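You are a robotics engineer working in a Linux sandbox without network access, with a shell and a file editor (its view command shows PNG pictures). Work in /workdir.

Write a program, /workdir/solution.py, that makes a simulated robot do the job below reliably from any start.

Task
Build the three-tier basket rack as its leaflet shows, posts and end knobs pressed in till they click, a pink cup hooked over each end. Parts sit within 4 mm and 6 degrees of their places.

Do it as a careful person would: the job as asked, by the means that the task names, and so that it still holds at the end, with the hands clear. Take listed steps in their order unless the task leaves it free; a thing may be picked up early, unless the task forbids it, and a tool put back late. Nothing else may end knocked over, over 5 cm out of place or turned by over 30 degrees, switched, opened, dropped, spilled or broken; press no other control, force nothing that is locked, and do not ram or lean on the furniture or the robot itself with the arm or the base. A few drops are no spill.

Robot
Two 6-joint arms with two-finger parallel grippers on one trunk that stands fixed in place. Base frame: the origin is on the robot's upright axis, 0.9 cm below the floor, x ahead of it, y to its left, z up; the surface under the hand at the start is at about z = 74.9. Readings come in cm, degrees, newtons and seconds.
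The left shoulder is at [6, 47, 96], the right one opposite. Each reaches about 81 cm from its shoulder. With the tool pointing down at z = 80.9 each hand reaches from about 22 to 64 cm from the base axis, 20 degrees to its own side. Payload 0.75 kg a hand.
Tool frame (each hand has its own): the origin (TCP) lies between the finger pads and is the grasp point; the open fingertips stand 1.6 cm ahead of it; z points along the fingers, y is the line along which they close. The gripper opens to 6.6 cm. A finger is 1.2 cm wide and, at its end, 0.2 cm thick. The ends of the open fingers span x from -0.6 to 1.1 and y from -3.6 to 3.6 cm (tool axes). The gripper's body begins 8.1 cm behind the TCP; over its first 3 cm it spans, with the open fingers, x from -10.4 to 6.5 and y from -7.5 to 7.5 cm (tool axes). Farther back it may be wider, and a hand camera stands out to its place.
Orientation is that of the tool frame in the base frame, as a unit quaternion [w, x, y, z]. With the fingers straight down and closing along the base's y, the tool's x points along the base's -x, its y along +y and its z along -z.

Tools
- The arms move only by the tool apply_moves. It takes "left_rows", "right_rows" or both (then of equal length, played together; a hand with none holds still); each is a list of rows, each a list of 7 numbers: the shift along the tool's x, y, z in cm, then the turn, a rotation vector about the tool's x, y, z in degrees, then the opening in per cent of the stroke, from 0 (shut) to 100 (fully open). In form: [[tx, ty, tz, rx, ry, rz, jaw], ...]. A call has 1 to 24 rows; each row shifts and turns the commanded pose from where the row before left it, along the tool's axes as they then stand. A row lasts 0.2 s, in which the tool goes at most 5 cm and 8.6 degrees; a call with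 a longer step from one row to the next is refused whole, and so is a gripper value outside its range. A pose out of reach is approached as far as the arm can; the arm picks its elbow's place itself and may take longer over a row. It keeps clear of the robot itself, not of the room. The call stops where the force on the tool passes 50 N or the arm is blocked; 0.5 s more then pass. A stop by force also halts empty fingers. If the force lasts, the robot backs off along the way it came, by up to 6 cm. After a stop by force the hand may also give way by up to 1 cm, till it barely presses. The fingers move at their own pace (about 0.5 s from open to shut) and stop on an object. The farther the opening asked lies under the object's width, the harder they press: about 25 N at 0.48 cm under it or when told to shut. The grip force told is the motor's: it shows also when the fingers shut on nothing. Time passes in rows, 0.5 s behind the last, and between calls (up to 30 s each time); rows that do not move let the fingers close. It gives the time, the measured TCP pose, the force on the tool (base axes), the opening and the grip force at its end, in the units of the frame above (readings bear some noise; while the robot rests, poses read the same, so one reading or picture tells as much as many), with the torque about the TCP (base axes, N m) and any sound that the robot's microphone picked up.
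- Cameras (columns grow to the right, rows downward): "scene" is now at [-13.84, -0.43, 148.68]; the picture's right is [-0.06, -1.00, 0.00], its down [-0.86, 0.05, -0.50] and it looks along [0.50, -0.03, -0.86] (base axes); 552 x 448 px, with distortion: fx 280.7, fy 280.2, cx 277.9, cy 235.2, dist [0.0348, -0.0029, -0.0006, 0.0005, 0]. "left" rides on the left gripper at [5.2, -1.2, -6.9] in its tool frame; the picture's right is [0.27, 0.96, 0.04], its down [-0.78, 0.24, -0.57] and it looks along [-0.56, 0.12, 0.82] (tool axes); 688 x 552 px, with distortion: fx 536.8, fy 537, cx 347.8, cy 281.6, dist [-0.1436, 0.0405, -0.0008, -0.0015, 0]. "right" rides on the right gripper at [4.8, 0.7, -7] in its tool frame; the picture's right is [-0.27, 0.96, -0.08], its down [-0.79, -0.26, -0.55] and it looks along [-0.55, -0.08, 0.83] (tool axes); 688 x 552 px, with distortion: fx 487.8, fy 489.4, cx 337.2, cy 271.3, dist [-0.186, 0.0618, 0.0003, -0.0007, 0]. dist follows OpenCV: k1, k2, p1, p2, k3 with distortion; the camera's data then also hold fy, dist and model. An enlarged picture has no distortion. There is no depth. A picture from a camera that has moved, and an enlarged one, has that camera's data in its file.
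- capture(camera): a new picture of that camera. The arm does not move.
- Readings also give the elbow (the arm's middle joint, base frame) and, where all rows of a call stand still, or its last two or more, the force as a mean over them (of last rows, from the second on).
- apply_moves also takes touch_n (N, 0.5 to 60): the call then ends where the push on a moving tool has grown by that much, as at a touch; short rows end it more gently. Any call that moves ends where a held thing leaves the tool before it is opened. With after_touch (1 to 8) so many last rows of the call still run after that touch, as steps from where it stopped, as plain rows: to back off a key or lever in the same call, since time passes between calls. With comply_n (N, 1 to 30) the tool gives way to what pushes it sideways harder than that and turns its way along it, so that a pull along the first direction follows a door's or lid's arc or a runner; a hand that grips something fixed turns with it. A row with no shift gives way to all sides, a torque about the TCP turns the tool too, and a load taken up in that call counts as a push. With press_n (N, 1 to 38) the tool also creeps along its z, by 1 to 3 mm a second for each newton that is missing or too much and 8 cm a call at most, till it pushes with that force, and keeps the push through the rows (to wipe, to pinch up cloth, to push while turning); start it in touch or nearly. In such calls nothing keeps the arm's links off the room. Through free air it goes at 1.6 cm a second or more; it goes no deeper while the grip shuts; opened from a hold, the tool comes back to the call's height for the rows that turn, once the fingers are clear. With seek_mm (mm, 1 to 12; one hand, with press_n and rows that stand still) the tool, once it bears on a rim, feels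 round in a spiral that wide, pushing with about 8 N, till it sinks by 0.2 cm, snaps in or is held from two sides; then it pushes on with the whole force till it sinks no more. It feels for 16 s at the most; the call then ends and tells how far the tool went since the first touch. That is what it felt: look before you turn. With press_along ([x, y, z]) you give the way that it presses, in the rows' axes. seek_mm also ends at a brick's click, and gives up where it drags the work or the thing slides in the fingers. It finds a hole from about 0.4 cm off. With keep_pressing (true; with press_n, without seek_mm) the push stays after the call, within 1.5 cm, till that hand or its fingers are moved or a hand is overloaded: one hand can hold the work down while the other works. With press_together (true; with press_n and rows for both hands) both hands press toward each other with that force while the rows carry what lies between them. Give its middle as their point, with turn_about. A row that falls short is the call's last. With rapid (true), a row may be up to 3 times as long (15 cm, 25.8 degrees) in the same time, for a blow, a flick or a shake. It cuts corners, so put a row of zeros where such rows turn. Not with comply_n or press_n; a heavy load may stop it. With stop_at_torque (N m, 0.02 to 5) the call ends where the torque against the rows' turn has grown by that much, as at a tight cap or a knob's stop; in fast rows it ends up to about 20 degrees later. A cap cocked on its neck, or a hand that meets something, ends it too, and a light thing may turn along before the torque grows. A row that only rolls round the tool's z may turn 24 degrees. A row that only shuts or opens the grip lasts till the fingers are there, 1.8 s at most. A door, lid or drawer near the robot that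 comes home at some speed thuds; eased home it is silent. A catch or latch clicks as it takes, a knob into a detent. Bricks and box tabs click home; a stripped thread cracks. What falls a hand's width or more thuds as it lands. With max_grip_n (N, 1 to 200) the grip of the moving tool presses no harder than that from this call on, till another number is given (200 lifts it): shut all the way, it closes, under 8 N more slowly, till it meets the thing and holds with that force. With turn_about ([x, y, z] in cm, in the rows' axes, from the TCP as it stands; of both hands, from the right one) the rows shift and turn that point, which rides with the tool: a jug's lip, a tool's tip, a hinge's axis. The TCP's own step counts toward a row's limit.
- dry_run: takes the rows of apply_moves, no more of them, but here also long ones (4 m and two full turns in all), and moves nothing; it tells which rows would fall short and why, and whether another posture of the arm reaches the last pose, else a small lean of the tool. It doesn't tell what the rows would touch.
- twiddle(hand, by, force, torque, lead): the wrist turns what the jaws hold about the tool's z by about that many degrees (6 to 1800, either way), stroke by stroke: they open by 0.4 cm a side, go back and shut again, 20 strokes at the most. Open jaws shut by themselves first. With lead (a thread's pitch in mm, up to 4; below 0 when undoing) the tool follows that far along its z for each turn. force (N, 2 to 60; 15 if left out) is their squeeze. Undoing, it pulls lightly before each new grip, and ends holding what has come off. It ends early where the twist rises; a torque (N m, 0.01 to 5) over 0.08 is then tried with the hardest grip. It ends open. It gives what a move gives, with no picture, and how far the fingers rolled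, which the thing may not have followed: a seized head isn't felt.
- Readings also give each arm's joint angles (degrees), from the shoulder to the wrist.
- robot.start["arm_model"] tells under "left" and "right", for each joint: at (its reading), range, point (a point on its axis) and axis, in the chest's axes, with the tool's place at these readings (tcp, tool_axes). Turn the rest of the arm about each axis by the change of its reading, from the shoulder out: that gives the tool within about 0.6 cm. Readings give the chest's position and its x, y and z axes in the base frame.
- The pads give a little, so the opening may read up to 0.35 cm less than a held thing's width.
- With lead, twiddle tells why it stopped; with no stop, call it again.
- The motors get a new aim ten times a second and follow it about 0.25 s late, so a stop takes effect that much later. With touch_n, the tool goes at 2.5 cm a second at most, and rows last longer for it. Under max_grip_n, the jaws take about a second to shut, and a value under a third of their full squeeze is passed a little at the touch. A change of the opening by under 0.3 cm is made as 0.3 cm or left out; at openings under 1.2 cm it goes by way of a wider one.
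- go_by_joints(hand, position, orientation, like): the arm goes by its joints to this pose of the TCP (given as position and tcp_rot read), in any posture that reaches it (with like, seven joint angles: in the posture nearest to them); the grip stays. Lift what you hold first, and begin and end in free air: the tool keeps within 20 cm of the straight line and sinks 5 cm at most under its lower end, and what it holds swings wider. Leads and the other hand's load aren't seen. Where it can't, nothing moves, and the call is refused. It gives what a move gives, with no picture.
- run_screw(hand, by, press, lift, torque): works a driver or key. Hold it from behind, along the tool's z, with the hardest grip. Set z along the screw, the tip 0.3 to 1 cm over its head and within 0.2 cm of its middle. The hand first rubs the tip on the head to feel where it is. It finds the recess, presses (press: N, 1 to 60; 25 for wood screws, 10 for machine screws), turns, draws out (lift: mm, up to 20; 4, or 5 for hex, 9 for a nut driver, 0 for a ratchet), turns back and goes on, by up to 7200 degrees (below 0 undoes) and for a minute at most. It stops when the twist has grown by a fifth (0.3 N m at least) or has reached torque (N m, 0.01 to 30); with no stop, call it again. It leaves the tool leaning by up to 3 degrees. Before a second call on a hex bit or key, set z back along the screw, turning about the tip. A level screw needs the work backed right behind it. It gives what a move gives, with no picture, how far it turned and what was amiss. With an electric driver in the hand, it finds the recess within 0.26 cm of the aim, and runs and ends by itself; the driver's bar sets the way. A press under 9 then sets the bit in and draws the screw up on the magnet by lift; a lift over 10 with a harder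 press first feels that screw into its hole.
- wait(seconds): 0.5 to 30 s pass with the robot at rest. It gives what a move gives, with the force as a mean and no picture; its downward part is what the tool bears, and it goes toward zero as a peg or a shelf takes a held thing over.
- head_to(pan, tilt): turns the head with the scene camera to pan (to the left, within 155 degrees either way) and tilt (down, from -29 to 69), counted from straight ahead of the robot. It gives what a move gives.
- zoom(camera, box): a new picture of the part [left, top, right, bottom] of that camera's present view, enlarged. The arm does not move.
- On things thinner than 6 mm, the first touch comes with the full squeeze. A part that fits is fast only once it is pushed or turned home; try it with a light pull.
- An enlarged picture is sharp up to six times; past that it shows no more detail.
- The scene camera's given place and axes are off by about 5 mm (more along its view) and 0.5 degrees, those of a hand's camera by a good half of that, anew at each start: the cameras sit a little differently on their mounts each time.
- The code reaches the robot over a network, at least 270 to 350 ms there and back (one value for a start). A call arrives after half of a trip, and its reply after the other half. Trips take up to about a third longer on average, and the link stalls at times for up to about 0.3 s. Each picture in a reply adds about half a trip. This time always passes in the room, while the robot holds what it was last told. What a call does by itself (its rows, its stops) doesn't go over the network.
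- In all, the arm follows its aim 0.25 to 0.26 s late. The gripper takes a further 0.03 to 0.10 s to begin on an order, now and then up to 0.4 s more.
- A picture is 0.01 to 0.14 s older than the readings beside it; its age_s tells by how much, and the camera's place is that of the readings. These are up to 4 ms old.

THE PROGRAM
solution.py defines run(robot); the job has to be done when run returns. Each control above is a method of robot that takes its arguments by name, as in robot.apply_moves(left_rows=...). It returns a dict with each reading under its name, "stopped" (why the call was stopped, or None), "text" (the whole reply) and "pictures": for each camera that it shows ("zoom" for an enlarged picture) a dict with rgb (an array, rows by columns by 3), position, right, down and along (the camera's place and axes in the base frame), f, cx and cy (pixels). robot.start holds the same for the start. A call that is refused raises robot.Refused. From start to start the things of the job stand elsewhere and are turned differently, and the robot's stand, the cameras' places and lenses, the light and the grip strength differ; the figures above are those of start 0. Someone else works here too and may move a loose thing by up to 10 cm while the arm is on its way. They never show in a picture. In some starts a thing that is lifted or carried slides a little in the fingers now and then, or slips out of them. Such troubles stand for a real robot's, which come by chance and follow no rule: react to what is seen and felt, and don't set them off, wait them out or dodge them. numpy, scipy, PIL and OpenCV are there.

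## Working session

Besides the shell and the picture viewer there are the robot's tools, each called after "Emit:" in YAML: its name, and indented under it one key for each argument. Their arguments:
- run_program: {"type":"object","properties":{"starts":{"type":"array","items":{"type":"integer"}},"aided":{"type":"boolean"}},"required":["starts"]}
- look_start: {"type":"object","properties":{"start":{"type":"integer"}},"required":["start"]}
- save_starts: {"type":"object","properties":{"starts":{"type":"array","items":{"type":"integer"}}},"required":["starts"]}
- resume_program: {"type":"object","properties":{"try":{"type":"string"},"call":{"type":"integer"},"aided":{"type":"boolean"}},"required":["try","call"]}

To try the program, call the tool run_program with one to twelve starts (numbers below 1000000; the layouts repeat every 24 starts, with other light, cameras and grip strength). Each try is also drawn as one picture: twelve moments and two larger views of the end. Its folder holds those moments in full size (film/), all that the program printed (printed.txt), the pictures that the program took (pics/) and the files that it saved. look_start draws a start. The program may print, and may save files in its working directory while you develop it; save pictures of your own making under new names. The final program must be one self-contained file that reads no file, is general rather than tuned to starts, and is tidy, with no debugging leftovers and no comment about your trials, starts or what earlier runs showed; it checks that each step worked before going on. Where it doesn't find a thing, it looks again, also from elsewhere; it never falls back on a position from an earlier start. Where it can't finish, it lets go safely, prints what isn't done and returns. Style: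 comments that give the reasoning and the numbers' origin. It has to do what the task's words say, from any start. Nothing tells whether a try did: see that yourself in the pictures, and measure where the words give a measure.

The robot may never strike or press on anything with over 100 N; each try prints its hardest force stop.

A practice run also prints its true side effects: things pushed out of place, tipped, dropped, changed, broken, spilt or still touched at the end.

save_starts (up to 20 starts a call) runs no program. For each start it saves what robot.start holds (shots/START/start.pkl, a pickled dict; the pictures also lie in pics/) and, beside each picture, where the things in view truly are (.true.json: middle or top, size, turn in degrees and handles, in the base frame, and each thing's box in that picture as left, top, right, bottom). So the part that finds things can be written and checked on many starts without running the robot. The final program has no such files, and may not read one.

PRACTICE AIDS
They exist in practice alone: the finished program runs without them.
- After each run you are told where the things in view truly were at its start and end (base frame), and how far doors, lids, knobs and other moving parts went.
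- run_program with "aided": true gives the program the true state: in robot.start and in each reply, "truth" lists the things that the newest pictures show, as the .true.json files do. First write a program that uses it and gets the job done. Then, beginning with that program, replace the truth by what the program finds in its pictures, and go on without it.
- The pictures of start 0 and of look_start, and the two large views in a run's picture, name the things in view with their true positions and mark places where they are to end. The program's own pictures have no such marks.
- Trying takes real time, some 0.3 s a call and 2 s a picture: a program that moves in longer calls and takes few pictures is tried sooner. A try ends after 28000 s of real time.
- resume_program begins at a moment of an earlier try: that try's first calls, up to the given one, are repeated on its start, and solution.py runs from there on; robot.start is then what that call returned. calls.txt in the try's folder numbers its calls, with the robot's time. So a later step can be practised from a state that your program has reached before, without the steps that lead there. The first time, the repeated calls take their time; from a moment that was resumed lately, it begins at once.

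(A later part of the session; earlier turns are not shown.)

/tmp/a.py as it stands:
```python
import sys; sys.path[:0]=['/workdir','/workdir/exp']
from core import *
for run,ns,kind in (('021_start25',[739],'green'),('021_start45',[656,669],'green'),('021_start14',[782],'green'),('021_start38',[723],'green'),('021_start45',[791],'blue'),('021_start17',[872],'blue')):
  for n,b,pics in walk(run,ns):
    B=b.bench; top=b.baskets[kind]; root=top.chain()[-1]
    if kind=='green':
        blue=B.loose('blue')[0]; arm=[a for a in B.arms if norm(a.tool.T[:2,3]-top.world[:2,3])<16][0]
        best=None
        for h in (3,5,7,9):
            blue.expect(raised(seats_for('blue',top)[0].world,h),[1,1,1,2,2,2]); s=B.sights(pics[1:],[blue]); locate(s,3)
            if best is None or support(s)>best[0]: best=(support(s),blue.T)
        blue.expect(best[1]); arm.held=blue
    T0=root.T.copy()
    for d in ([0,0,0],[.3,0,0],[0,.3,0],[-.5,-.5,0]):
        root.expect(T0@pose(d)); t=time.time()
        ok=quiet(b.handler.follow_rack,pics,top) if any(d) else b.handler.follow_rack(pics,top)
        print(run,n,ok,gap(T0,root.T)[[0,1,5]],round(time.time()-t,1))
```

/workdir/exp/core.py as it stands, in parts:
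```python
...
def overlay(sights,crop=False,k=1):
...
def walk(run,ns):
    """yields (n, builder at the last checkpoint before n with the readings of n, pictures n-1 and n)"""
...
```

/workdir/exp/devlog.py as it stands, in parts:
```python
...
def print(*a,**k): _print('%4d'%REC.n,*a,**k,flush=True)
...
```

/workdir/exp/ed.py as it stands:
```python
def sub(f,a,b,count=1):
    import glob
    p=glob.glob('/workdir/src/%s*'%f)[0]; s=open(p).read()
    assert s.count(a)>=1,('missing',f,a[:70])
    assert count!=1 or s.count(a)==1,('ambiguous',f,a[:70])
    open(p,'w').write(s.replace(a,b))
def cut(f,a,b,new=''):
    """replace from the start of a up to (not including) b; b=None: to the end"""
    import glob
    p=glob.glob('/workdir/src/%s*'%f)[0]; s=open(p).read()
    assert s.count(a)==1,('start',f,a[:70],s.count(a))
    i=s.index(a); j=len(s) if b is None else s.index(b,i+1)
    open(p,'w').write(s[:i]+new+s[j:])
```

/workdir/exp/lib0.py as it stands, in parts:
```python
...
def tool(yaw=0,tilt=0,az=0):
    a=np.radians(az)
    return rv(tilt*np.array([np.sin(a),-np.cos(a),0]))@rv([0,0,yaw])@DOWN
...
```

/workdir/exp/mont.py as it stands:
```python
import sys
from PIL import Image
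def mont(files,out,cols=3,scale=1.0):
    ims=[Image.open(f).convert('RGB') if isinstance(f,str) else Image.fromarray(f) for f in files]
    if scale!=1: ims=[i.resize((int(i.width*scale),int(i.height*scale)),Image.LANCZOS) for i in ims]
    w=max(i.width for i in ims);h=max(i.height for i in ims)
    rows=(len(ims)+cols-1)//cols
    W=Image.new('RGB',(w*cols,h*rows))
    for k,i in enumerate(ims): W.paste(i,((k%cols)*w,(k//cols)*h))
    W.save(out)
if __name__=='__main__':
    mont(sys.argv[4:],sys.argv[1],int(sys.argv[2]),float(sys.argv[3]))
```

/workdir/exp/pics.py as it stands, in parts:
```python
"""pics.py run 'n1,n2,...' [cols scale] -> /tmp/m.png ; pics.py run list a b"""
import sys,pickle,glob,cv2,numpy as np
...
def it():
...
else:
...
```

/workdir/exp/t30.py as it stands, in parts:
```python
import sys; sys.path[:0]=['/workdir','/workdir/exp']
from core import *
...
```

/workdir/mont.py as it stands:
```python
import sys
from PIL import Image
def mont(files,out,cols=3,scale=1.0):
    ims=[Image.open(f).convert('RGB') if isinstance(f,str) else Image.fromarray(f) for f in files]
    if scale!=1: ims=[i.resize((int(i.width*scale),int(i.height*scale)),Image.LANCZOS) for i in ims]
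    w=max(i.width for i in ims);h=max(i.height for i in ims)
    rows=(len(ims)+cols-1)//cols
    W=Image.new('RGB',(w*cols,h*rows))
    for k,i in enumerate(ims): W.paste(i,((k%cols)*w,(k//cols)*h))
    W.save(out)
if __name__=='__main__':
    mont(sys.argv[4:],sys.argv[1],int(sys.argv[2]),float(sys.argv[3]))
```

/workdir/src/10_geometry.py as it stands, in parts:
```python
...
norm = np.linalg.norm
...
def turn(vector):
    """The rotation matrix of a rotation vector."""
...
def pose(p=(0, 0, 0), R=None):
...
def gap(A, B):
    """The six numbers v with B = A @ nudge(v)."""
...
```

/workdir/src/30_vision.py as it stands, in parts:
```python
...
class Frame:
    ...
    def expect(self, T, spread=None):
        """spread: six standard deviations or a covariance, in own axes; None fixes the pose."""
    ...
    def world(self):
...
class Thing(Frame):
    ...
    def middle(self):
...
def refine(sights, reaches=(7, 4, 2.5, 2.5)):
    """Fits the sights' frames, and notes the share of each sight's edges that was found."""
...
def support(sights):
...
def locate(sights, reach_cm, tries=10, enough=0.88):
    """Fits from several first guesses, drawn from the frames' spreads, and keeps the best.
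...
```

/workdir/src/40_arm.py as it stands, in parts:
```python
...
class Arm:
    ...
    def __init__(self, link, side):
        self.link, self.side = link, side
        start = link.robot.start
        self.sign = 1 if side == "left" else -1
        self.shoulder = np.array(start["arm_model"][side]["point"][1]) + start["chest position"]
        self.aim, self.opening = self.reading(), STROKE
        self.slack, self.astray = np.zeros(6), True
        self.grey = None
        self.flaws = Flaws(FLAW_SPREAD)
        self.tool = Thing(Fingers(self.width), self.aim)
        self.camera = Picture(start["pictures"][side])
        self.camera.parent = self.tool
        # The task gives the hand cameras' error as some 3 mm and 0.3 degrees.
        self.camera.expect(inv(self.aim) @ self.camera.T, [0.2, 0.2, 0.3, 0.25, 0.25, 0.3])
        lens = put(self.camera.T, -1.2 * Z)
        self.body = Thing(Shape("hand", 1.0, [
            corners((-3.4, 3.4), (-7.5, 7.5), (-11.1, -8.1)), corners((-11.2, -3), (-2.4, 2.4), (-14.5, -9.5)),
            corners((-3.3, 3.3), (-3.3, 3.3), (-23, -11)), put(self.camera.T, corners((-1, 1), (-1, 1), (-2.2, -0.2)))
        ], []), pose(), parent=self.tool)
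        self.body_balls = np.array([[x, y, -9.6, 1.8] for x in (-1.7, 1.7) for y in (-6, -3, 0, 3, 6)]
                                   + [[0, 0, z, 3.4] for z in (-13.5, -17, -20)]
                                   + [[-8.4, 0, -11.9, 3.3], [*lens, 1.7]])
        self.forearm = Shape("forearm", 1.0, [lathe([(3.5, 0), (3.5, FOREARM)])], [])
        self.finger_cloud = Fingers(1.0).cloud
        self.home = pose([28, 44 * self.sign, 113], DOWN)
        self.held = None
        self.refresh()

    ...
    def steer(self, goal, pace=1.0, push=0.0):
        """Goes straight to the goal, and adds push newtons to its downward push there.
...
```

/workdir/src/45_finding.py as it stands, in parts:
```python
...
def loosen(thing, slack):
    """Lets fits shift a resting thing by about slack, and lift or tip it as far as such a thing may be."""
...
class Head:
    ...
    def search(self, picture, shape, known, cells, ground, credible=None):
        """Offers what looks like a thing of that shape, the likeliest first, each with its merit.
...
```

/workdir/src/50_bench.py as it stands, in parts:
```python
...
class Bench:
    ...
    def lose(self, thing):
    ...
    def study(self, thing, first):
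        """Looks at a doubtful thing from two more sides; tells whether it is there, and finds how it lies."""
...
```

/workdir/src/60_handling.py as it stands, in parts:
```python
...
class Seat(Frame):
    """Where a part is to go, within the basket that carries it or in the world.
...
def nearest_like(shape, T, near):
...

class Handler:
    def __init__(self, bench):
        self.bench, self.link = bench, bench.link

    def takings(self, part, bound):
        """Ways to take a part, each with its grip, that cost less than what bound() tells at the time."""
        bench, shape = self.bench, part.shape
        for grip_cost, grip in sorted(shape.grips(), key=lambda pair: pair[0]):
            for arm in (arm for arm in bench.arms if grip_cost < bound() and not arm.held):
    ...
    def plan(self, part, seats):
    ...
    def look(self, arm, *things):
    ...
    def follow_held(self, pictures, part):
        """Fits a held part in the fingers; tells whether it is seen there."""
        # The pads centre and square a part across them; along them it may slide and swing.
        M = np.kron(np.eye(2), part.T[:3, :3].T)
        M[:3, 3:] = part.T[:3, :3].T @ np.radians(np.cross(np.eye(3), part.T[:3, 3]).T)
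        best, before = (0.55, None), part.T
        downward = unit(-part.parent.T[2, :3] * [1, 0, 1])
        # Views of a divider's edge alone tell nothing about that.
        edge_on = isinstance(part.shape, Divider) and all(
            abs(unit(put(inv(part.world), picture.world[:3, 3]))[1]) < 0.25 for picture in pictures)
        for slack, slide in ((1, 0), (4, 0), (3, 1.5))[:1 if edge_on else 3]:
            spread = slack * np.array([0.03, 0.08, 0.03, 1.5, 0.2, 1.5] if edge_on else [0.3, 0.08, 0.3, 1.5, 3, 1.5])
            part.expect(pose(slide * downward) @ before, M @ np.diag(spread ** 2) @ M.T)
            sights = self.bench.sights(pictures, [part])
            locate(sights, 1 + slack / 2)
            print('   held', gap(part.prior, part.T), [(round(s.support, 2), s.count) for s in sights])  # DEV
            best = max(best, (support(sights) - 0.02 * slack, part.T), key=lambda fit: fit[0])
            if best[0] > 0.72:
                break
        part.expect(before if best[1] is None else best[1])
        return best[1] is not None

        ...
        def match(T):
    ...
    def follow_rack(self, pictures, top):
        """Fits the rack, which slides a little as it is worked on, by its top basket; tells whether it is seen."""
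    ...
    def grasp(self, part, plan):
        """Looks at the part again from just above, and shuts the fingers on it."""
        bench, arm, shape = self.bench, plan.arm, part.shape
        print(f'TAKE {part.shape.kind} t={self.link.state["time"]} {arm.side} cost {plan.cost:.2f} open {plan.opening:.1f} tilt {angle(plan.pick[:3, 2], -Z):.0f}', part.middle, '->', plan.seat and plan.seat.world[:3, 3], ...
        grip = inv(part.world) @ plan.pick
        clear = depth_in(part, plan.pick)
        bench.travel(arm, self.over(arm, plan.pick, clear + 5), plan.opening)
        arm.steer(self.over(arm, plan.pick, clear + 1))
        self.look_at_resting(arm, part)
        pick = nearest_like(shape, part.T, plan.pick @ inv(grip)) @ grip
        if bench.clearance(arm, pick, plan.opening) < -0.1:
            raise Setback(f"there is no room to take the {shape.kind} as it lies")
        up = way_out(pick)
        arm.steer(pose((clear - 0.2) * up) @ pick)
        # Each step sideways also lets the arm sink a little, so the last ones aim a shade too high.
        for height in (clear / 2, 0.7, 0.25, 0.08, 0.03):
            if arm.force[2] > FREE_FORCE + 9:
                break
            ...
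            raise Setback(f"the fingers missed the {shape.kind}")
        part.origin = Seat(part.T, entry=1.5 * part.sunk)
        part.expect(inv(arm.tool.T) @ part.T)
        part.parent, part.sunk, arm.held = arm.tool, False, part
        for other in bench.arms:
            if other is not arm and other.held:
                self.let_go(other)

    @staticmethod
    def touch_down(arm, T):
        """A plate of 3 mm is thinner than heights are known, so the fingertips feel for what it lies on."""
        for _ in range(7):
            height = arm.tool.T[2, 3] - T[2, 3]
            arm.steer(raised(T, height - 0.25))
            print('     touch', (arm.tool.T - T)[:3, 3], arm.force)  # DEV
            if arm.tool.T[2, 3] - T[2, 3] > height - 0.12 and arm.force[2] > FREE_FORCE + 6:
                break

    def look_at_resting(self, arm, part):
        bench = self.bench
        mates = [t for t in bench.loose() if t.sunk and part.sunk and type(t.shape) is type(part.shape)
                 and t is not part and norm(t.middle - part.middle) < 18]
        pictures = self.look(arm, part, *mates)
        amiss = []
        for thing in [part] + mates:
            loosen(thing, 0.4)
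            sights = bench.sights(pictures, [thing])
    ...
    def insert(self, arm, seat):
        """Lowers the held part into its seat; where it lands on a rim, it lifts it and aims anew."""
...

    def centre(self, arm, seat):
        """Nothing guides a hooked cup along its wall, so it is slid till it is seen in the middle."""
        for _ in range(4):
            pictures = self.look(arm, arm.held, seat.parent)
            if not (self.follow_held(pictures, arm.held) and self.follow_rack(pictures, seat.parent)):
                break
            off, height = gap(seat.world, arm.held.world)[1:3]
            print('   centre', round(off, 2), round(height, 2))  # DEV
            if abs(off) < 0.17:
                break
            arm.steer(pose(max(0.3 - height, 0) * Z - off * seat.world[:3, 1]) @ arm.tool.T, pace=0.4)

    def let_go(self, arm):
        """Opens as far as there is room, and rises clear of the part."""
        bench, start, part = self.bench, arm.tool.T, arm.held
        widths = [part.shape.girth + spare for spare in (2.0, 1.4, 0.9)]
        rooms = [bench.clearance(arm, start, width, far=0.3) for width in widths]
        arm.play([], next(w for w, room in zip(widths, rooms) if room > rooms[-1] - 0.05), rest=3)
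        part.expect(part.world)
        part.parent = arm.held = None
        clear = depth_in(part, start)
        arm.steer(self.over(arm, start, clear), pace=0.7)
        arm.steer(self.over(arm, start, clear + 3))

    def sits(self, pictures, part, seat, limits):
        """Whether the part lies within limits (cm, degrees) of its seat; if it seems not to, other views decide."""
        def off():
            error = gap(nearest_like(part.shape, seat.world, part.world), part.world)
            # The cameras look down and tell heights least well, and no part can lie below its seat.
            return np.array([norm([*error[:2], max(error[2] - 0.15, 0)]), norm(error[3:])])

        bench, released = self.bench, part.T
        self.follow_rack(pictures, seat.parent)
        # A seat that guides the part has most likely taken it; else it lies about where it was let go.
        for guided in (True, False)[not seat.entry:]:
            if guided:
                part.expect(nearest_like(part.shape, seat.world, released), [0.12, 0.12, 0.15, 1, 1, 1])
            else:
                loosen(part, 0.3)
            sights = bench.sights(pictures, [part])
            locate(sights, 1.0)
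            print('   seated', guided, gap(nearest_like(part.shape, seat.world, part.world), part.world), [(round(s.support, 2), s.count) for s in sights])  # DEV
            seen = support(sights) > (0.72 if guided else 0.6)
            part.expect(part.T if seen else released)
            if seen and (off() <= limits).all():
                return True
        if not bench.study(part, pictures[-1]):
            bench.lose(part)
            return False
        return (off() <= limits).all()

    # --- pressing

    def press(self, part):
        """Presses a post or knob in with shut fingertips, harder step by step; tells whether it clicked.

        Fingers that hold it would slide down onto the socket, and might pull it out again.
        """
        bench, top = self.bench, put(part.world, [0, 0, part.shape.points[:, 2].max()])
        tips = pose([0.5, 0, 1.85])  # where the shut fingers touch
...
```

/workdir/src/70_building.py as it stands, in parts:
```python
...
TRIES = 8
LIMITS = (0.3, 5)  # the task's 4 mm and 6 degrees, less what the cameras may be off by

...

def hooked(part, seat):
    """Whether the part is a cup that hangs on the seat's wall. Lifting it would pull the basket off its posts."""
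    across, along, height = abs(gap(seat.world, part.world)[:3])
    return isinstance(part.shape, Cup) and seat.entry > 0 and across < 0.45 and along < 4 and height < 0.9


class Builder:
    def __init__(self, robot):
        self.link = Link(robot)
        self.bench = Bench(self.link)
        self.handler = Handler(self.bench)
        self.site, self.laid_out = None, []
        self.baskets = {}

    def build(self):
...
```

```bash
cd /workdir && sed -i 's/\[656,669\]/[]/; s/\[739\]/[]/' /tmp/a.py && python3 /tmp/a.py; exp/lg 021_start45 622 700 | cut -c1-130; ls runs/021_start28 | head -20; cat exp/sum.sh
```

```text
   rack [ 0.01  0.04 -0.02] [(0.36, 11), (0.8, 27), (0.49, 117), (0.94, 65), (0.99, 41), (0.92, 64), (0.98, 56)]
021_start14 782 True [ 0.01  0.04 -0.02] 1.8
021_start14 782 True [ 0.01  0.04 -0.01] 2.2
021_start14 782 True [0.01 0.04 0.01] 1.6
021_start14 782 True [ 0.    0.03 -0.03] 1.6
   rack [-0.    0.05  0.17] [(0.71, 31), (0.89, 33), (0.47, 119), (1.0, 35), (0.94, 56), (0.97, 61), (0.9, 67)]
021_start38 723 True [-0.    0.05  0.17] 1.9
021_start38 723 True [0.   0.05 0.17] 1.8
021_start38 723 True [-0.    0.05  0.16] 1.7
021_start38 723 True [-0.    0.04  0.16] 1.7
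   rack [-0.04  0.07  0.33] [(0.47, 53), (0.09, 35)]
   rack [-0.05  0.07  0.21] [(0.48, 54), (0.09, 35), (0.79, 43), (0.98, 40)]
021_start45 791 False [0. 0. 0.] 1.9
021_start45 791 False [ 0.3 -0.   0. ] 1.9
021_start45 791 False [0.  0.3 0. ] 1.9
021_start45 791 False [-0.5 -0.5  0. ] 2.1
   rack [-0.19  0.01 -0.48] [(0.44, 55), (0.19, 36)]
   rack [-0.19 -0.   -0.74] [(0.41, 54), (0.19, 36), (0.94, 34), (0.84, 43)]
021_start17 872 False [0. 0. 0.] 1.9
021_start17 872 False [0.3 0.  0. ] 1.8
021_start17 872 False [0.  0.3 0. ] 1.7
021_start17 872 False [-0.5 -0.5  0. ] 1.8
 622 TAKE blue t=1205.5 left cost 0.04 open 2.3 tilt 8 [58.48 19.71 76.83] -> [27.65 0.22 98.1] [-31. 47. 71. -7. 56. 48.]
 627 seen [0.06 -0.01 -0.02] [-0.1 -0.19 -0.05] [(0.92, 116), (0.87, 309)]
 632 at pick [0.05 -0.03 0.08] [0.11 -0.35 -0.24] [0.9 -0.8 4.9]
 633 shut 0.18 0.3
 634 lifted [-0.11 0.04 1.76] [-0. -0.01 -0.3] [12.9 -6.5 -7.9]
 635 tight route -0.63 [0.51, 4]
 639 held [0.05 -0.02 -0.04 0.15 0.07 0.28] [(0.22, 15), (0.89, 203)]
 639 rack [-0.04 -0.03 -0.21] [(0.69, 37), (0.51, 127)]
 642 rack [-0.06 -0.03 -0.26] [(0.79, 291)]
 646 held [-0.03 0.01 0.02 0.12 -0.02 -0.17] [(0.16, 15), (0.92, 197)]
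 646 rack [0.02 -0.01 0.14] [(0.76, 34), (0.48, 123)]
 649 held [0.03 -0.01 -0.02 -0.07 0.12 0.14] [(0.07, 15), (0.94, 192)]
 649 rack [-0. 0. 0.02] [(0.77, 32), (0.42, 109)]
 652 rack [0.01 0.01 0.04] [(0.8, 291)]
 656 held [-0.04 0.01 -0.06 -0.05 0.06 -0.06] [(0.06, 15), (0.93, 190)]
 656 rack [-0.02 -0.01 0.1] [(0.3, 30), (0.39, 106)]
 659 aligned 3 [0.07 1.65] 1.67 [6. -18.9 4.7]
 660 down [0.07 1.07] 0.9 -0.6 8
 661 down [0.11 0.56] 0.56 -0.2 8
 662 down [0.09 0.46] -0.1 0.9 8
 663 down [0.08 0.31] -0.25 0.8 8
 664 down [0.04 -0.05] -0.24 3.1 8
 669 rack [0.08 -0.05 0.11] [(0.64, 33), (0.39, 106)]
 669 seated True [0.07 -0.13 -0.03 -0.26 0.31 -0.08] [(0.96, 103), (0.94, 302)]
 669 TAKE knob t=1290.2 right cost 0.24 open 4.5 tilt 0 [43.21 -16.78 76.75] -> [34.84 -9.47 98.11] [39. 39. 86. -0. 56. 26.]
 674 seen [-0.04 -0.03 0.07] [-0.01 -0.31 0.76] [(1.0, 87), (1.0, 74)]
 679 at pick [-0.07 -0.07 -0.01] [-0.09 0.37 -0.05] [-5.7 -4. 3.9]
 680 shut 2.19 2.46
 681 lifted [-0.13 -0.12 1.65] [0.3 0.67 -0.] [-1.3 -1.5 -8.4]
 685 held [0.05 -0.09 -0.09 -0.35 1.87 0.08] [(0.79, 42), (0.74, 66)]
 685 held [0.03 -0.09 -0.08 1.61 4.36 -0.29] [(0.91, 43), (0.82, 67)]
 685 rack [0.07 -0.09 -0.06] [(0.91, 96), (0.92, 432)]
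 688 held [-0.02 0.01 0.06 0.87 -0.97 0.1] [(1.0, 44), (0.93, 43)]
 688 rack [0. 0.01 -0.03] [(0.66, 68), (0.91, 421)]
 690 aligned 2 [0.02 1.68] 2.0 [13. 19.3 5.7]
 691 down [0.02 1.2] 1.23 -0.5 8
 692 down [0.07 0.82] 1.07 0.3 8
 693 down [0.09 0.33] 0.9 2.1 8
 694 down [0.09 0.32] 0.62 1.5 8
 695 down [0.07 0.3] -0.08 5.3 8
 700 rack [0.04 -0.01 0.14] [(0.53, 60), (0.89, 400)]
 700 seated True [0.03 0.01 0.2 0.07 0.31 0.] [(1.0, 87), (0.95, 75)]
calls.txt
ck.pkl
film
film.png
log.txt
pics
printed.txt
rec.pkl
solution.py
#!/bin/bash
# sum.sh RUN : the unusual lines of the logs
for d in /workdir/runs/$1*; do echo "== $(basename $d) takes $(grep -c TAKE $d/log.txt)"; grep -E "Setback|Given|REFUSED|HEARD|SHORT|tight|lost|REPRESS|Error|site|built|real ${2:+|$2}" $d/log.txt | cut -c1-${W:-150} | head -${N:-40}; done
```

```bash
cd /workdir && sed -i 's/lathe(\[(3.5, 0), (3.5, FOREARM)\])/lathe([(4.5, 0), (4.5, FOREARM)])/' src/40_arm.py && for d in runs/021*; do awk -v d=${d: -2} '/TAKE/{c=($3=="cup")} c&&/TAKE/{print d, $1,$2,$3,$5,"tilt",$11} c&&/centre|seated|Setback/{print "    ",$0}' $d/log.txt; done | sed 's/  */ /g' | cut -c1-120
```

```text
14 957 TAKE cup right tilt 0
 984 centre 0.09 0.09
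 989 seated True [-0.12 0.04 -0.12 0.09 -2.03 -0.11] [(0.88, 119), (0.96, 219)]
14 989 TAKE cup right tilt 0
 1016 seated False [ 0.07 -0.01 -0.01 0.15 0.19 0.01] [(0.97, 153), (0.96, 193)]
14 1016 TAKE cup left tilt 24
 1041 centre 0.04 0.19
 1046 seated True [-0.09 0.07 -0.07 0.08 -2.04 -0.02] [(0.98, 134), (0.88, 239)]
 1049 seated True [-0.09 0.02 -0.01 -0.14 -1.74 0.12] [(0.93, 245)]
 1049 seated True [-0.08 0.05 -0.08 0.1 -1.96 -0.13] [(0.98, 217)]
 1049 seated True [-0. 0.02 0.04 -0.05 0.06 -0. ] [(1.0, 79)]
 1049 seated True [-0.01 -0.01 0.07 -0.04 0.06 0. ] [(1.0, 78)]
 1049 seated True [-0.01 0.01 0.05 -0.06 0.07 0. ] [(1.0, 80)]
 1049 seated True [-0. 0.02 0.06 0.07 0.03 -0. ] [(1.0, 78)]
17 894 TAKE cup right tilt 0
 921 centre -0.05 -0.05
 926 seated True [-0.12 -0.15 -0.26 -0.41 -1.54 -0.28] [(0.58, 125), (0.99, 206)]
17 926 TAKE cup right tilt 8
 952 seated False [ 0.04 -0.13 -0.01 -0.77 0.57 -0.61] [(0.76, 120), (0.86, 226)]
17 952 TAKE cup left tilt 25
 978 centre 0.03 0.21
 983 seated True [-0.07 0.07 -0.11 -0.19 -1.93 0.09] [(0.99, 155), (0.97, 201)]
 986 seated True [-0.07 0.03 -0.08 -0.09 -2.12 0.13] [(1.0, 208)]
 986 seated True [-0.06 0. -0.06 0.22 -2.12 -0.17] [(0.96, 220)]
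 986 seated True [ 0.01 0. 0.04 -0.03 -0.04 0. ] [(1.0, 71)]
 986 seated True [-0. -0.01 0.02 0. -0.02 0. ] [(1.0, 74)]
 986 seated True [-0. 0.01 0.03 -0.01 -0.02 -0. ] [(1.0, 73)]
 986 seated True [-0. -0.01 0.04 -0.04 0.02 -0. ] [(1.0, 72)]
24 984 TAKE cup right tilt 0
 1009 centre -0.06 0.19
 1014 seated True [-0.06 -0.01 -0.05 0.24 -2.14 -0.09] [(0.88, 104), (0.96, 213)]
24 1014 TAKE cup right tilt 16
 1043 seated False [-0.02 -0.1 0.02 -0.07 0.11 -0.26] [(0.98, 143), (0.96, 165)]
24 1043 TAKE cup left tilt 8
 1071 centre -0.03 0.24
 1076 seated True [-0.07 -0.03 -0.06 0.06 -2.45 -0.03] [(0.99, 192), (0.99, 214)]
 1079 seated True [-0.06 -0.03 -0.06 0.07 -2.01 -0.07] [(0.99, 210)]
 1079 seated True [-0.08 -0.01 -0.09 -0.08 -2.15 0.1 ] [(0.99, 221)]
 1079 seated True [-0. -0.01 0.03 0.02 -0.01 0. ] [(1.0, 73)]
 1079 seated True [ 0.01 -0. 0.03 0.02 0.01 0. ] [(1.0, 73)]
 1079 seated True [ 0.01 0.01 0.05 0.01 -0.05 -0. ] [(1.0, 73)]
 1079 seated True [-0.01 0.02 0.05 0.04 0.02 0. ] [(1.0, 72)]
27 951 TAKE cup right tilt 0
 976 centre -0.03 0.25
 981 seated True [-0.09 -0.05 -0.11 0.12 -1.98 0.04] [(0.89, 128), (0.94, 215)]
27 981 TAKE cup right tilt 16
 1009 seated False [0.08 0.09 0. 0.34 0.15 0.26] [(0.96, 167), (0.99, 146)]
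27 1009 TAKE cup left tilt 8
 1035 centre -0.03 0.13
 1040 seated True [-0.07 -0.01 -0.06 -0.04 -2.26 -0.1 ] [(0.98, 165), (0.98, 202)]
 1043 seated True [-0.08 0.02 -0.09 -0.12 -2.16 0.09] [(1.0, 207)]
 1043 seated True [-0.06 0.01 -0.04 0.22 -1.96 -0.18] [(0.98, 223)]
 1043 seated True [ 0.02 0. 0.05 0.05 -0.01 -0. ] [(1.0, 72)]
 1043 seated True [ 0.01 0.01 0.05 0.03 -0.02 0. ] [(1.0, 72)]
 1043 seated True [-0. -0.01 0.03 0. -0.05 -0. ] [(1.0, 74)]
 1043 seated True [-0.01 -0. 0.04 -0.04 -0.04 -0. ] [(1.0, 72)]
28 879 TAKE cup right tilt 0
 905 centre -0.04 0.01
 910 seated True [-0.09 0.27 -0.22 -0.11 -1.3 -0.28] [(0.58, 95), (0.94, 235)]
28 910 TAKE cup right tilt 16
 937 seated False [ 0.02 0.06 -0.01 0.29 -0.09 -0.16] [(0.97, 158), (0.92, 179)]
28 937 TAKE cup left tilt 8
 963 centre 0.03 0.19
 968 seated True [-0.04 0.05 0.01 0.08 -2.47 0.1 ] [(0.79, 162), (0.97, 227)]
 971 seated True [-0.1 0.24 -0.23 0.03 -1.78 -0.05] [(0.96, 244)]
 971 seated True [-0.07 0.06 -0.01 -0.1 -2.31 0.21] [(0.98, 227)]
 971 seated True [ 0.01 0.02 0.07 0.08 -0.03 -0. ] [(1.0, 79)]
 971 seated True [-0. 0. 0.04 -0.01 -0.02 0. ] [(1.0, 79)]
 971 seated True [-0. 0.01 0.04 0.01 -0.03 0. ] [(1.0, 80)]
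 971 seated True [ 0.01 0.02 0.07 0.01 -0.03 -0. ] [(1.0, 86)]
31 880 TAKE cup right tilt 0
 906 centre -0.03 0.25
 911 seated True [-0.07 -0.06 -0.05 0.02 -2.01 -0.12] [(0.92, 121), (0.99, 209)]
31 911 TAKE cup right tilt 8
 938 seated False [-0.03 0.03 0.02 0.01 0.17 -0.15] [(0.96, 161), (1.0, 139)]
31 938 TAKE cup left tilt 8
 965 centre -0.02 0.11
 970 seated True [-0.05 -0.01 -0.07 0.18 -2.49 -0.06] [(0.99, 145), (0.91, 203)]
 973 seated True [-0.08 -0.01 -0.08 -0.1 -2.2 0.1 ] [(1.0, 208)]
 973 seated True [-0.05 -0.02 0. 0.3 -2.01 -0.18] [(0.99, 220)]
 973 seated True [ 0.01 -0.01 0.05 -0.06 0. -0. ] [(1.0, 72)]
 973 seated True [ 0. -0.01 0.03 0.04 -0. 0. ] [(1.0, 73)]
 973 seated True [ 0.01 -0.01 0.03 0.03 0.01 -0. ] [(1.0, 74)]
 973 seated True [ 0.01 0.01 0.05 0.02 -0.03 0. ] [(1.0, 72)]
34 951 TAKE cup right tilt 0
 979 centre 0.11 0.06
 984 seated True [-0.09 -0.01 -0.18 0.18 -2.11 -0.12] [(0.88, 130), (0.98, 213)]
34 984 TAKE cup right tilt 8
 1012 seated False [ 0.04 0.07 0.01 -0.32 0.15 -0.02] [(0.89, 128), (0.97, 248)]
34 1012 TAKE cup left tilt 8
 1039 centre -0.05 0.13
 1044 seated True [-0.1 -0.04 -0.12 0.04 -2.73 -0.11] [(1.0, 140), (0.96, 224)]
 1047 seated True [-0.1 -0.03 -0.1 -0.08 -2.15 0.15] [(1.0, 226)]
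 1047 seated True [-0.07 0.04 -0.08 0.29 -2.24 -0.12] [(1.0, 226)]
 1047 seated True [ 0. -0.01 0.04 0.05 -0.02 -0. ] [(1.0, 79)]
 1047 seated True [ 0.01 -0. 0.04 -0.02 0.02 -0. ] [(1.0, 79)]
 1047 seated True [ 0.02 0.01 0.06 0.01 -0.06 -0. ] [(1.0, 78)]
 1047 seated True [-0.01 0.02 0.06 0.05 0.02 -0. ] [(1.0, 78)]
38 910 TAKE cup right tilt 0
 937 centre 0.05 0.2
 942 seated True [-0.06 -0.05 -0.06 0.11 -2.11 0.13] [(0.84, 128), (0.95, 219)]
38 942 TAKE cup right tilt 0
 968 seated False [ 0.01 0.01 0.01 0.01 0.17 -0.38] [(0.99, 203), (0.94, 185)]
38 968 TAKE cup left tilt 24
 994 centre -0.06 0.23
 999 seated True [-0.09 -0.06 -0.1 0.03 -2.29 0.07] [(0.97, 171), (0.97, 241)]
 1002 seated True [-0.09 -0.05 -0.07 -0.11 -2.02 0.1 ] [(0.99, 246)]
 1002 seated True [-0.05 -0.03 -0.02 0.27 -2.15 -0.25] [(0.96, 219)]
 1002 seated True [ 0. 0.01 0.06 0.08 -0.04 -0. ] [(1.0, 79)]
 1002 seated True [-0. -0.01 0.06 -0.04 0.01 0. ] [(1.0, 78)]
 1002 seated True [ 0. 0. 0.04 -0.04 0.07 -0. ] [(1.0, 79)]
 1002 seated True [-0. -0.01 0.04 0.02 -0.07 0. ] [(1.0, 79)]
40 1039 TAKE cup right tilt 0
 1065 centre 0.0 0.12
 1070 seated True [-0.1 -0.02 -0.09 -0.13 -2.05 0.08] [(0.88, 182), (0.98, 210)]
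40 1070 TAKE cup right tilt 16
 1097 seated False [ 0.07 0.07 0.04 0.17 0.08 -0.2 ] [(0.97, 207), (0.93, 190)]
40 1097 TAKE cup left tilt 8
 1123 centre 0.02 0.12
 1128 seated True [-0.08 0.04 -0.07 0.1 -2.38 -0.12] [(0.96, 179), (0.98, 212)]
 1131 seated True [-0.08 0.02 -0.07 -0.06 -2.21 0.11] [(0.99, 223)]
 1131 seated True [-0.08 -0.01 -0.1 0.17 -2.04 -0.03] [(0.98, 223)]
 1131 seated True [-0. 0.01 0.04 -0.03 -0.01 -0. ] [(1.0, 77)]
 1131 seated True [ 0. -0.01 0.04 0.01 0.02 -0. ] [(1.0, 77)]
 1131 seated True [-0.01 0.02 0.06 0.06 -0.01 0. ] [(1.0, 75)]
 1131 seated True [ 0.02 0.01 0.06 0. -0.06 -0. ] [(1.0, 76)]
45 867 TAKE cup right tilt 0
 894 centre 0.09 0.28
 899 seated True [-0.09 0.02 -0.1 -0.07 -1.91 -0.02] [(0.82, 139), (0.91, 202)]
45 899 TAKE cup right tilt 8
 928 seated False [ 0.01 -0. 0.04 0.12 0.12 -0.11] [(0.96, 184), (0.91, 148)]
45 928 TAKE cup left tilt 16
 958 centre -0.05 0.19
 963 seated True [-0.09 -0.05 -0.09 0.01 -2.37 -0.05] [(0.96, 169), (0.97, 219)]
 966 seated True [-0.09 -0.05 -0.08 -0.12 -2.14 0.19] [(0.99, 230)]
 966 seated True [-0.06 0.05 -0.05 0.15 -1.82 -0.11] [(0.98, 215)]
 966 seated True [-0. 0. 0.04 -0.07 0.04 -0. ] [(1.0, 76)]
 966 seated True [ 0.02 -0. 0.06 -0.01 -0.04 -0. ] [(1.0, 75)]
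 966 seated True [-0.01 -0. 0.05 0.05 -0.03 0. ] [(1.0, 76)]
 966 seated True [ 0.01 -0.01 0.06 -0.03 -0.03 0. ] [(1.0, 75)]
```

```bash
cd /workdir && exp/lg 021_start28 879 910 | cut -c1-140; exp/lg 021_start17 894 926 | cut -c1-140;  exp/lg 021_start31 880 911 | cut -c1-140; python3 exp/pics.py 021_start28 list 890 911; python3 exp/pics.py 021_start28 894,895,904,905,909,910 3 0.7
```

```text
 879 TAKE cup t=1692.3 right cost 0.10 open 1.5 tilt 0 [44.38 -39.53 77.67] -> [29.07 -11.35 99.42] [11. 28. 103. -0. 48. -77.]
 883 seen [-0.12 0. -0.11] [-0.15 -0.05 0.34] [(0.9, 90), (0.99, 266)]
 888 at pick [-0.04 0.05 0.06] [0.16 -0.02 -0.32] [0.3 0.3 5.]
 889 shut 0.23 0.2
 890 lifted [-0.34 -0.09 1.56] [-0.9 0.05 -0.05] [-2.1 0.7 -10.7]
 894 held [0.03 0.09 -0.09 0.01 1.07 -0.67] [(0.7, 55), (0.8, 222)]
 894 rack [0.01 0.06 -0.08] [(0.74, 313)]
 897 held [-0.09 -0.34 -0.33 -0.58 0.09 1.11] [(1.0, 39), (0.71, 214)]
 897 rack [-0. 0. 0.03] [(0.75, 313)]
 899 aligned 2 [0.1 2.08] 0.62 [-1.8 -4.4 3.2]
 900 down [0.12 1.61] -0.05 2.2 12
 901 down [0.05 1.22] -0.12 2.3 12
 902 down [0.06 0.82] -0.16 2.7 12
 903 down [0.05 0.16] -0.18 3.1 12
 905 held [-0.01 -0.11 -0.15 -0.53 0.51 0.14] [(0.93, 43), (0.71, 171)]
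 905 held [0.19 0.6 0.65 1.18 -0.63 -0.29] [(0.65, 51), (0.83, 181)]
 905 held [-0.05 -0.19 1.27 -0.7 0.74 0.17] [(0.78, 51), (0.7, 172)]
 905 rack [0.15 -0.05 0.09] [(0.8, 273)]
 905 centre -0.04 0.01
 910 rack [0.01 -0.01 0.09] [(0.75, 291)]
 910 seated True [-0.09 0.27 -0.22 -0.11 -1.3 -0.28] [(0.58, 95), (0.94, 235)]
 910 TAKE cup t=1744.8 right cost 0.17 open 2.2 tilt 16 [52.56 -40.58 77.53] -> [28.65 2.04 101.1] [2. 31. 99. 21. 50. -99.]
 894 TAKE cup t=1661.4 right cost 0.05 open 2.2 tilt 0 [48.92 -37.11 77.16] -> [27.31 -10.59 97.] [13. 36. 90. -0. 54. -75.]
 899 seen [-0.13 0.05 0.09] [-0.36 0.17 0.33] [(0.84, 132), (1.0, 199)]
 904 at pick [0.13 -0.05 0.01] [0.27 0. 0.57] [2. 0.2 3.9]
 905 shut 0.16 0.18
 906 lifted [-0.23 0. 1.92] [-0.33 0.13 0.12] [4.2 0. -7.6]
 910 held [-0.2 -0.02 -0.01 -0.15 0.76 -0.35] [(0.36, 52), (0.94, 195)]
 910 rack [0.3 0.1 -0.73] [(0.79, 282)]
 913 held [-0.01 -0. -0.08 0.51 0.02 -0.14] [(0.36, 51), (0.8, 169)]
 913 held [-0.01 -0.01 -0.09 0.51 -0. -0.1] [(0.36, 52), (0.8, 169)]
 913 held [-0.03 -0.07 1.33 0.09 0.14 0.18] [(0.36, 55), (0.81, 170)]
 913 rack [0. -0. 0.01] [(0.77, 280)]
 915 aligned 2 [0.12 2.] 0.34 [-4.3 -7.4 -0.5]
 916 down [0.07 1.31] -0.07 0.9 12
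 917 down [0.06 0.8] -0.02 -5.1 12
 918 down [0.15 0.33] -0.21 2.3 12
 919 down [0.1 -0.16] 0.15 3.8 12
 921 held [-0.05 -0.01 0.1 -0.87 -0.82 0.24] [(0.42, 53), (0.91, 142)]
 921 rack [0.03 -0.02 -0.07] [(0.0, 10), (0.79, 246)]
 921 centre -0.05 -0.05
 926 rack [0. 0. -0.01] [(0.06, 25), (0.76, 275)]
 926 seated True [-0.12 -0.15 -0.26 -0.41 -1.54 -0.28] [(0.58, 125), (0.99, 206)]
 926 TAKE cup t=1715.8 right cost 0.12 open 2.2 tilt 8 [41.57 -35.87 77.27] -> [26.67 1.3 98.5] [13. 26. 110. 11. 43. -87.]
 880 TAKE cup t=1630.3 right cost 0.04 open 2.2 tilt 0 [50.09 -38.82 77.68] -> [27.3 -11.13 97.35] [9. 30. 101. -0. 50. 56.]
 885 seen [0.05 -0.11 -0.02] [0.07 -0.16 -0.04] [(0.89, 123), (0.98, 208)]
 890 at pick [-0.11 -0.09 0.03] [0.22 0.27 0.17] [-11.5 -1.8 3.9]
 891 shut 0.17 0.18
 892 lifted [-0.01 -0.06 1.65] [0.54 -0.03 0.08] [1.4 -1.5 -8.6]
 896 held [-0.19 0.05 -0.03 0.05 0.37 -0.09] [(0.75, 70), (0.87, 193)]
 896 rack [-0.03 0.02 -0.03] [(0.78, 282)]
 899 held [0.01 -0. -0.01 -0.03 0.29 -0.05] [(0.81, 69), (0.84, 166)]
 899 rack [0. -0. 0.02] [(0.76, 282)]
 901 aligned 2 [0.07 1.81] 0.04 [0.7 -0.1 6.]
 902 down [0.08 1.45] -0.09 -0.8 12
 903 down [0.06 0.93] -0.02 -0.8 12
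 904 down [0.01 0.2] -0.07 0.2 12
 906 held [-0.03 -0.05 0.05 -0.41 -0.01 -0.16] [(0.9, 69), (0.88, 142)]
 906 rack [-0.01 -0.01 0.02] [(0.85, 235)]
 906 centre -0.03 0.25
 911 rack [0. -0. -0.01] [(0.81, 260)]
 911 seated True [-0.07 -0.06 -0.05 0.02 -2.01 -0.12] [(0.92, 121), (0.99, 209)]
 911 TAKE cup t=1680.8 right cost 0.04 open 2.2 tilt 8 [40.44 -37.71 77.71] -> [26.8 0.79 98.88] [21. 20. 120. -9. 34. 46.]
893:R 894:z157 896:R 897:z147 904:R 905:z141 909:R 910:z142
```

View /tmp/m.png

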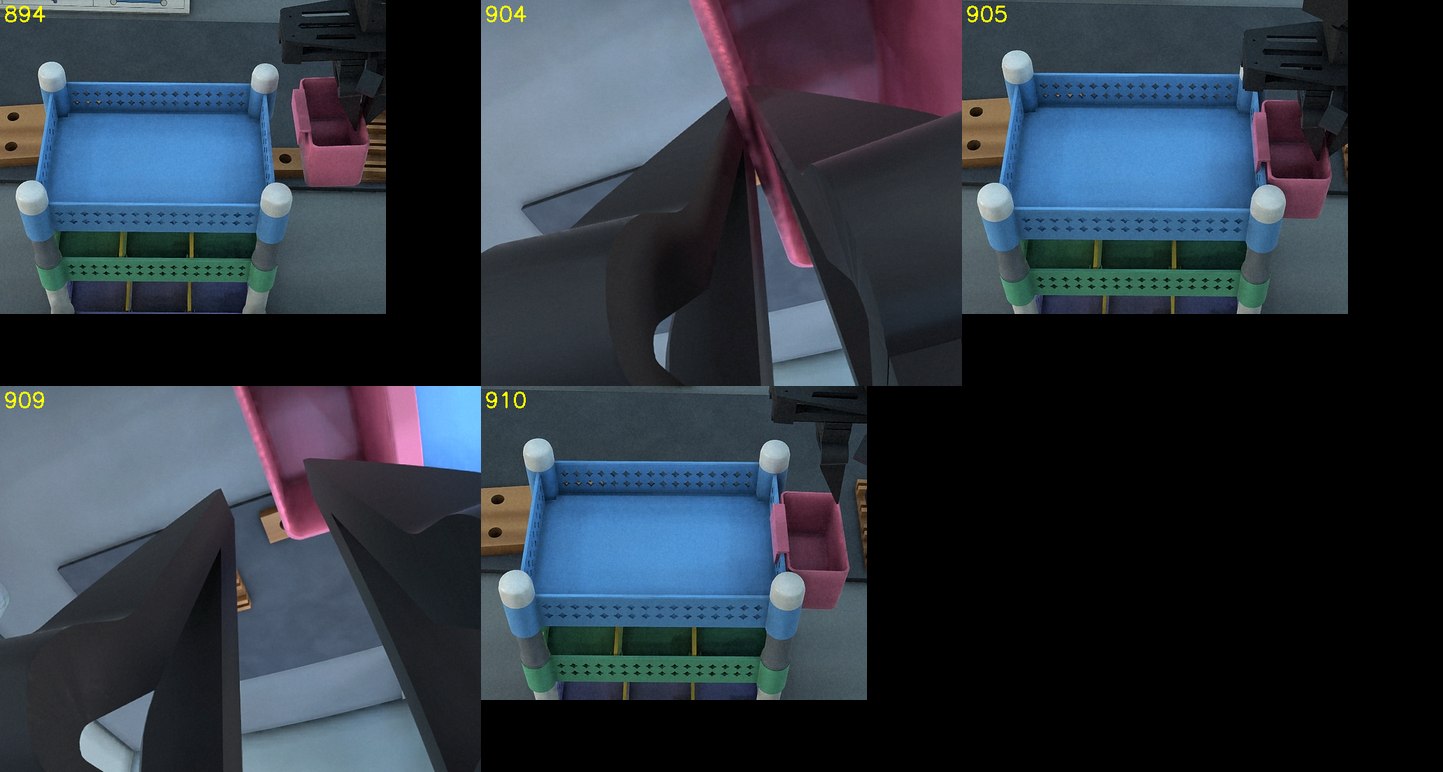

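```bash
cd /workdir && cat > /tmp/p.py <<'E'
import sys; sys.path.insert(0,'/workdir/exp')
from ed import *
cut('60','''    def centre(self''','''    def let_go''','''    @staticmethod
    def centre(arm, seat):
        """Nothing guides a hooked cup along its wall, so it is slid to the middle."""
        for _ in range(4):
            off, height = gap(seat.world, arm.held.world)[1:3]
            print('   centre', round(off, 2), round(height, 2))  # DEV
            if abs(off) < 0.12:
                break
            arm.steer(pose(max(0.25 - height, 0) * Z - off * seat.world[:3, 1]) @ arm.tool.T, pace=0.4)

''')
cut('60','''    def sits(self''','''    # --- pressing''','''    def see_released(self, pictures, part, seat=None):
        """Fits a part in the seat that guides it, or else about where it was; tells whether it is seen there."""
        released = part.T
        if seat is None:
            loosen(part, 0.3)
        elif isinstance(part.shape, Cup):
            # It hangs by its weight, leaning by 2 degrees, so one view tells where it is along the wall.
            hanging = pose([-0.08, gap(seat.world, released)[1], -0.08], turn(-2.1 * Y))
            part.expect(seat.world @ hanging, [0.1, 0.5, 0.02, 0.5, 1, 0.5])
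        else:
            part.expect(nearest_like(part.shape, seat.world, released), [0.12, 0.12, 0.15, 1, 1, 1])
        sights = self.bench.sights(pictures, [part])
        locate(sights, 1.0)
        print('   seated', bool(seat), gap(nearest_like(part.shape, seat.world, part.world) if seat else released, part.world), [(round(s.support, 2), s.count) for s in sights])  # DEV
        seen = support(sights) > (0.72 if seat else 0.6)
        part.expect(part.T if seen else released)
        return seen

    def sits(self, pictures, part, seat, limits):
        """Whether the part lies within limits (cm, degrees) of its seat; if it seems not to, other views decide."""
        def within():
            error = gap(nearest_like(part.shape, seat.world, part.world), part.world)
            # The cameras look down and tell heights least well, and no part can lie below its seat.
            return norm([*error[:2], max(error[2] - 0.15, 0)]) <= limits[0] and norm(error[3:]) <= limits[1]

        self.follow_rack(pictures, seat.parent)
        if seat.entry and self.see_released(pictures, part, seat) and (within() or hooked(part, seat)):
            return within()
        if self.see_released(pictures, part) and within():
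            return True
        if not self.bench.study(part, pictures[-1]):
            self.bench.lose(part)
            return False
        return within()

''')
cut('70','def hooked(part','class Builder')
sub('60','''class Handler:''','''def hooked(part, seat):
    """Whether the part is a cup that hangs on the seat's wall. Lifting it would pull the basket off its posts."""
    across, along, height = abs(gap(seat.world, part.world)[:3])
    return isinstance(part.shape, Cup) and seat.entry > 0 and across < 0.45 and along < 4 and height < 0.9


class Handler:''')
sub('60','''        self.look_at_resting(arm, part)
''','''        if not (plan.seat and hooked(part, plan.seat) and self.see_released(self.look(arm, part), part, plan.seat)):
            self.look_at_resting(arm, part)
''')
sub('60','''            spread = slack * np.array([0.03, 0.08, 0.03, 1.5, 0.2, 1.5] if edge_on else [0.3, 0.08, 0.3, 1.5, 3, 1.5])
            part.expect(pose(slide * downward) @ before, M @ np.diag(spread ** 2) @ M.T)
''','''            part.expect(pose(slide * downward) @ before, M @ np.diag(np.square(spread) * slack ** 2) @ M.T)
''')
sub('60','''        for slack, slide in ((1, 0), (4, 0), (3, 1.5))''','''        spread = [0.03, 0.08, 0.03, 1.5, 0.2, 1.5] if edge_on else [0.3, 0.08, 0.3, 1.5, 3, 1.5]
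        if isinstance(part.shape, Cup):
            # The hand's camera sees no end of its wall, and its weight does not slide it sideways.
            spread[0] = 0.07
        for slack, slide in ((1, 0), (4, 0), (3, 1.5))''')
sub('70','LIMITS = (0.3, 5)','LIMITS = (0.26, 5)')
E
python3 /tmp/p.py; cat > /tmp/a.py <<'E'
import glob,re,numpy as np,collections
D=collections.defaultdict(list)
for d in sorted(glob.glob('/workdir/runs/02[01]_*')):
    kind=None; last=None
    for l in open(d+'/log.txt'):
        m=re.search(r'TAKE (\w+( post)?)',l)
        if m: kind=m.group(1); first=True
        m=re.match(r'\s*(\d+)\s+seated True \[(.*?)\]',l)
        if m and first:
            first=False; e=np.array(m.group(2).split(),float); D[kind].append((round(float(np.linalg.norm([e[0],e[1],max(e[2]-.15,0)])),2),round(float(np.linalg.norm(e[3:])),1),d[-11:-8]+d[-2:]))
for k,v in D.items(): print(k,len(v),sorted(v)[-6:], max(a for _,a,_ in v))
E
python3 /tmp/a.py
cat > /tmp/b.py <<'E'
import sys; sys.path[:0]=['/workdir','/workdir/exp']
from core import *
ims=[]
for run,ns in (('021_start28',[910,971]),('021_start17',[926,986]),('021_start34',[984]),('021_start14',[989])):
  for n,b,pics in walk(run,ns):
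    B=b.bench; top=b.baskets['blue']
    for cup in [t for t in B.things if t.fitted and t.shape.kind=='cup']:
        seat=Seat(cup.T,top,1.5); cup.expect(cup.world); cup.parent=None; cup.fitted=False
        pics=pics[-1:] if n in(971,986) else pics
        print(run,n,b.handler.sits(pics,cup,seat,LIMITS))
        if len(pics)>1:
            s=B.sights(pics[:1],[cup]); refine(s,(2.5,)); ims.append(overlay(s))
cv2.imwrite('/tmp/m.png',np.vstack([np.hstack(ims[:2]),np.hstack(ims[2:])])[...,::-1])
E
python3 /tmp/b.py
```

```text
divider 85 [(0.09, 0.4, '02140'), (0.11, 0.5, '02138'), (0.12, 0.1, '02017'), (0.14, 0.6, '02016'), (0.18, 0.2, '02016'), (0.21, 1.1, '02016')] 2.7
long post 85 [(0.13, 0.3, '02022'), (0.13, 0.4, '02035'), (0.13, 0.4, '02125'), (0.14, 0.2, '02114'), (0.14, 0.5, '02138'), (0.16, 0.2, '02022')] 0.8
green 20 [(0.09, 0.1, '02134'), (0.09, 0.2, '02124'), (0.09, 0.4, '02125'), (0.1, 0.1, '02028'), (0.1, 0.2, '02021'), (0.13, 0.1, '02023')] 0.9
short post 80 [(0.09, 0.4, '02035'), (0.09, 0.5, '02145'), (0.11, 0.3, '02026'), (0.11, 0.7, '02022'), (0.14, 0.3, '02125'), (0.14, 1.5, '02140')] 1.5
blue 19 [(0.09, 0.3, '02028'), (0.1, 0.1, '02124'), (0.1, 0.2, '02021'), (0.1, 0.3, '02134'), (0.14, 0.2, '02035'), (0.15, 0.4, '02145')] 0.4
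knob 76 [(0.14, 0.4, '02117'), (0.15, 0.4, '02145'), (0.17, 0.5, '02026'), (0.17, 0.6, '02026'), (0.18, 0.1, '02021'), (0.25, 0.1, '02021')] 0.7
cup 38 [(0.13, 2.0, '02114'), (0.14, 2.6, '02016'), (0.19, 0.5, '02016'), (0.19, 1.6, '02117'), (0.28, 1.3, '02128'), (0.4, 2.1, '02028')] 3.3
   rack [ 0. -0.  0.] [(0.76, 289)]
   seated True [-0.1   0.36 -0.11  0.02 -1.5  -0.66] [(0.39, 94), (0.96, 235)]
021_start28 910 False
   rack [-0.   -0.   -0.09] [(0.72, 289)]
   seated True [-0.07  0.38 -0.08  0.07 -2.49 -0.02] [(0.98, 244)]
021_start28 971 False
   rack [ 0. -0.  0.] [(0.06, 26), (0.8, 260)]
   seated True [-0.12 -0.04 -0.11 -0.17 -1.72 -0.65] [(0.6, 125), (0.84, 209)]
021_start17 926 True
   rack [-0.   -0.01  0.04] [(0.73, 260)]
   seated True [-0.07 -0.01 -0.08  0.11 -2.59 -0.05] [(0.96, 220)]
021_start17 986 True
   rack [-0.  0.  0.] [(0.08, 13), (0.81, 282)]
   seated True [-0.08  0.05 -0.09  0.22 -2.51 -0.15] [(0.71, 131), (0.99, 214)]
021_start34 984 True
   rack [-0.  0. -0.] [(0.0, 9), (0.79, 283)]
   seated True [-0.13  0.05 -0.1   0.06 -2.31 -0.07] [(0.9, 119), (0.96, 218)]
021_start14 989 True
```

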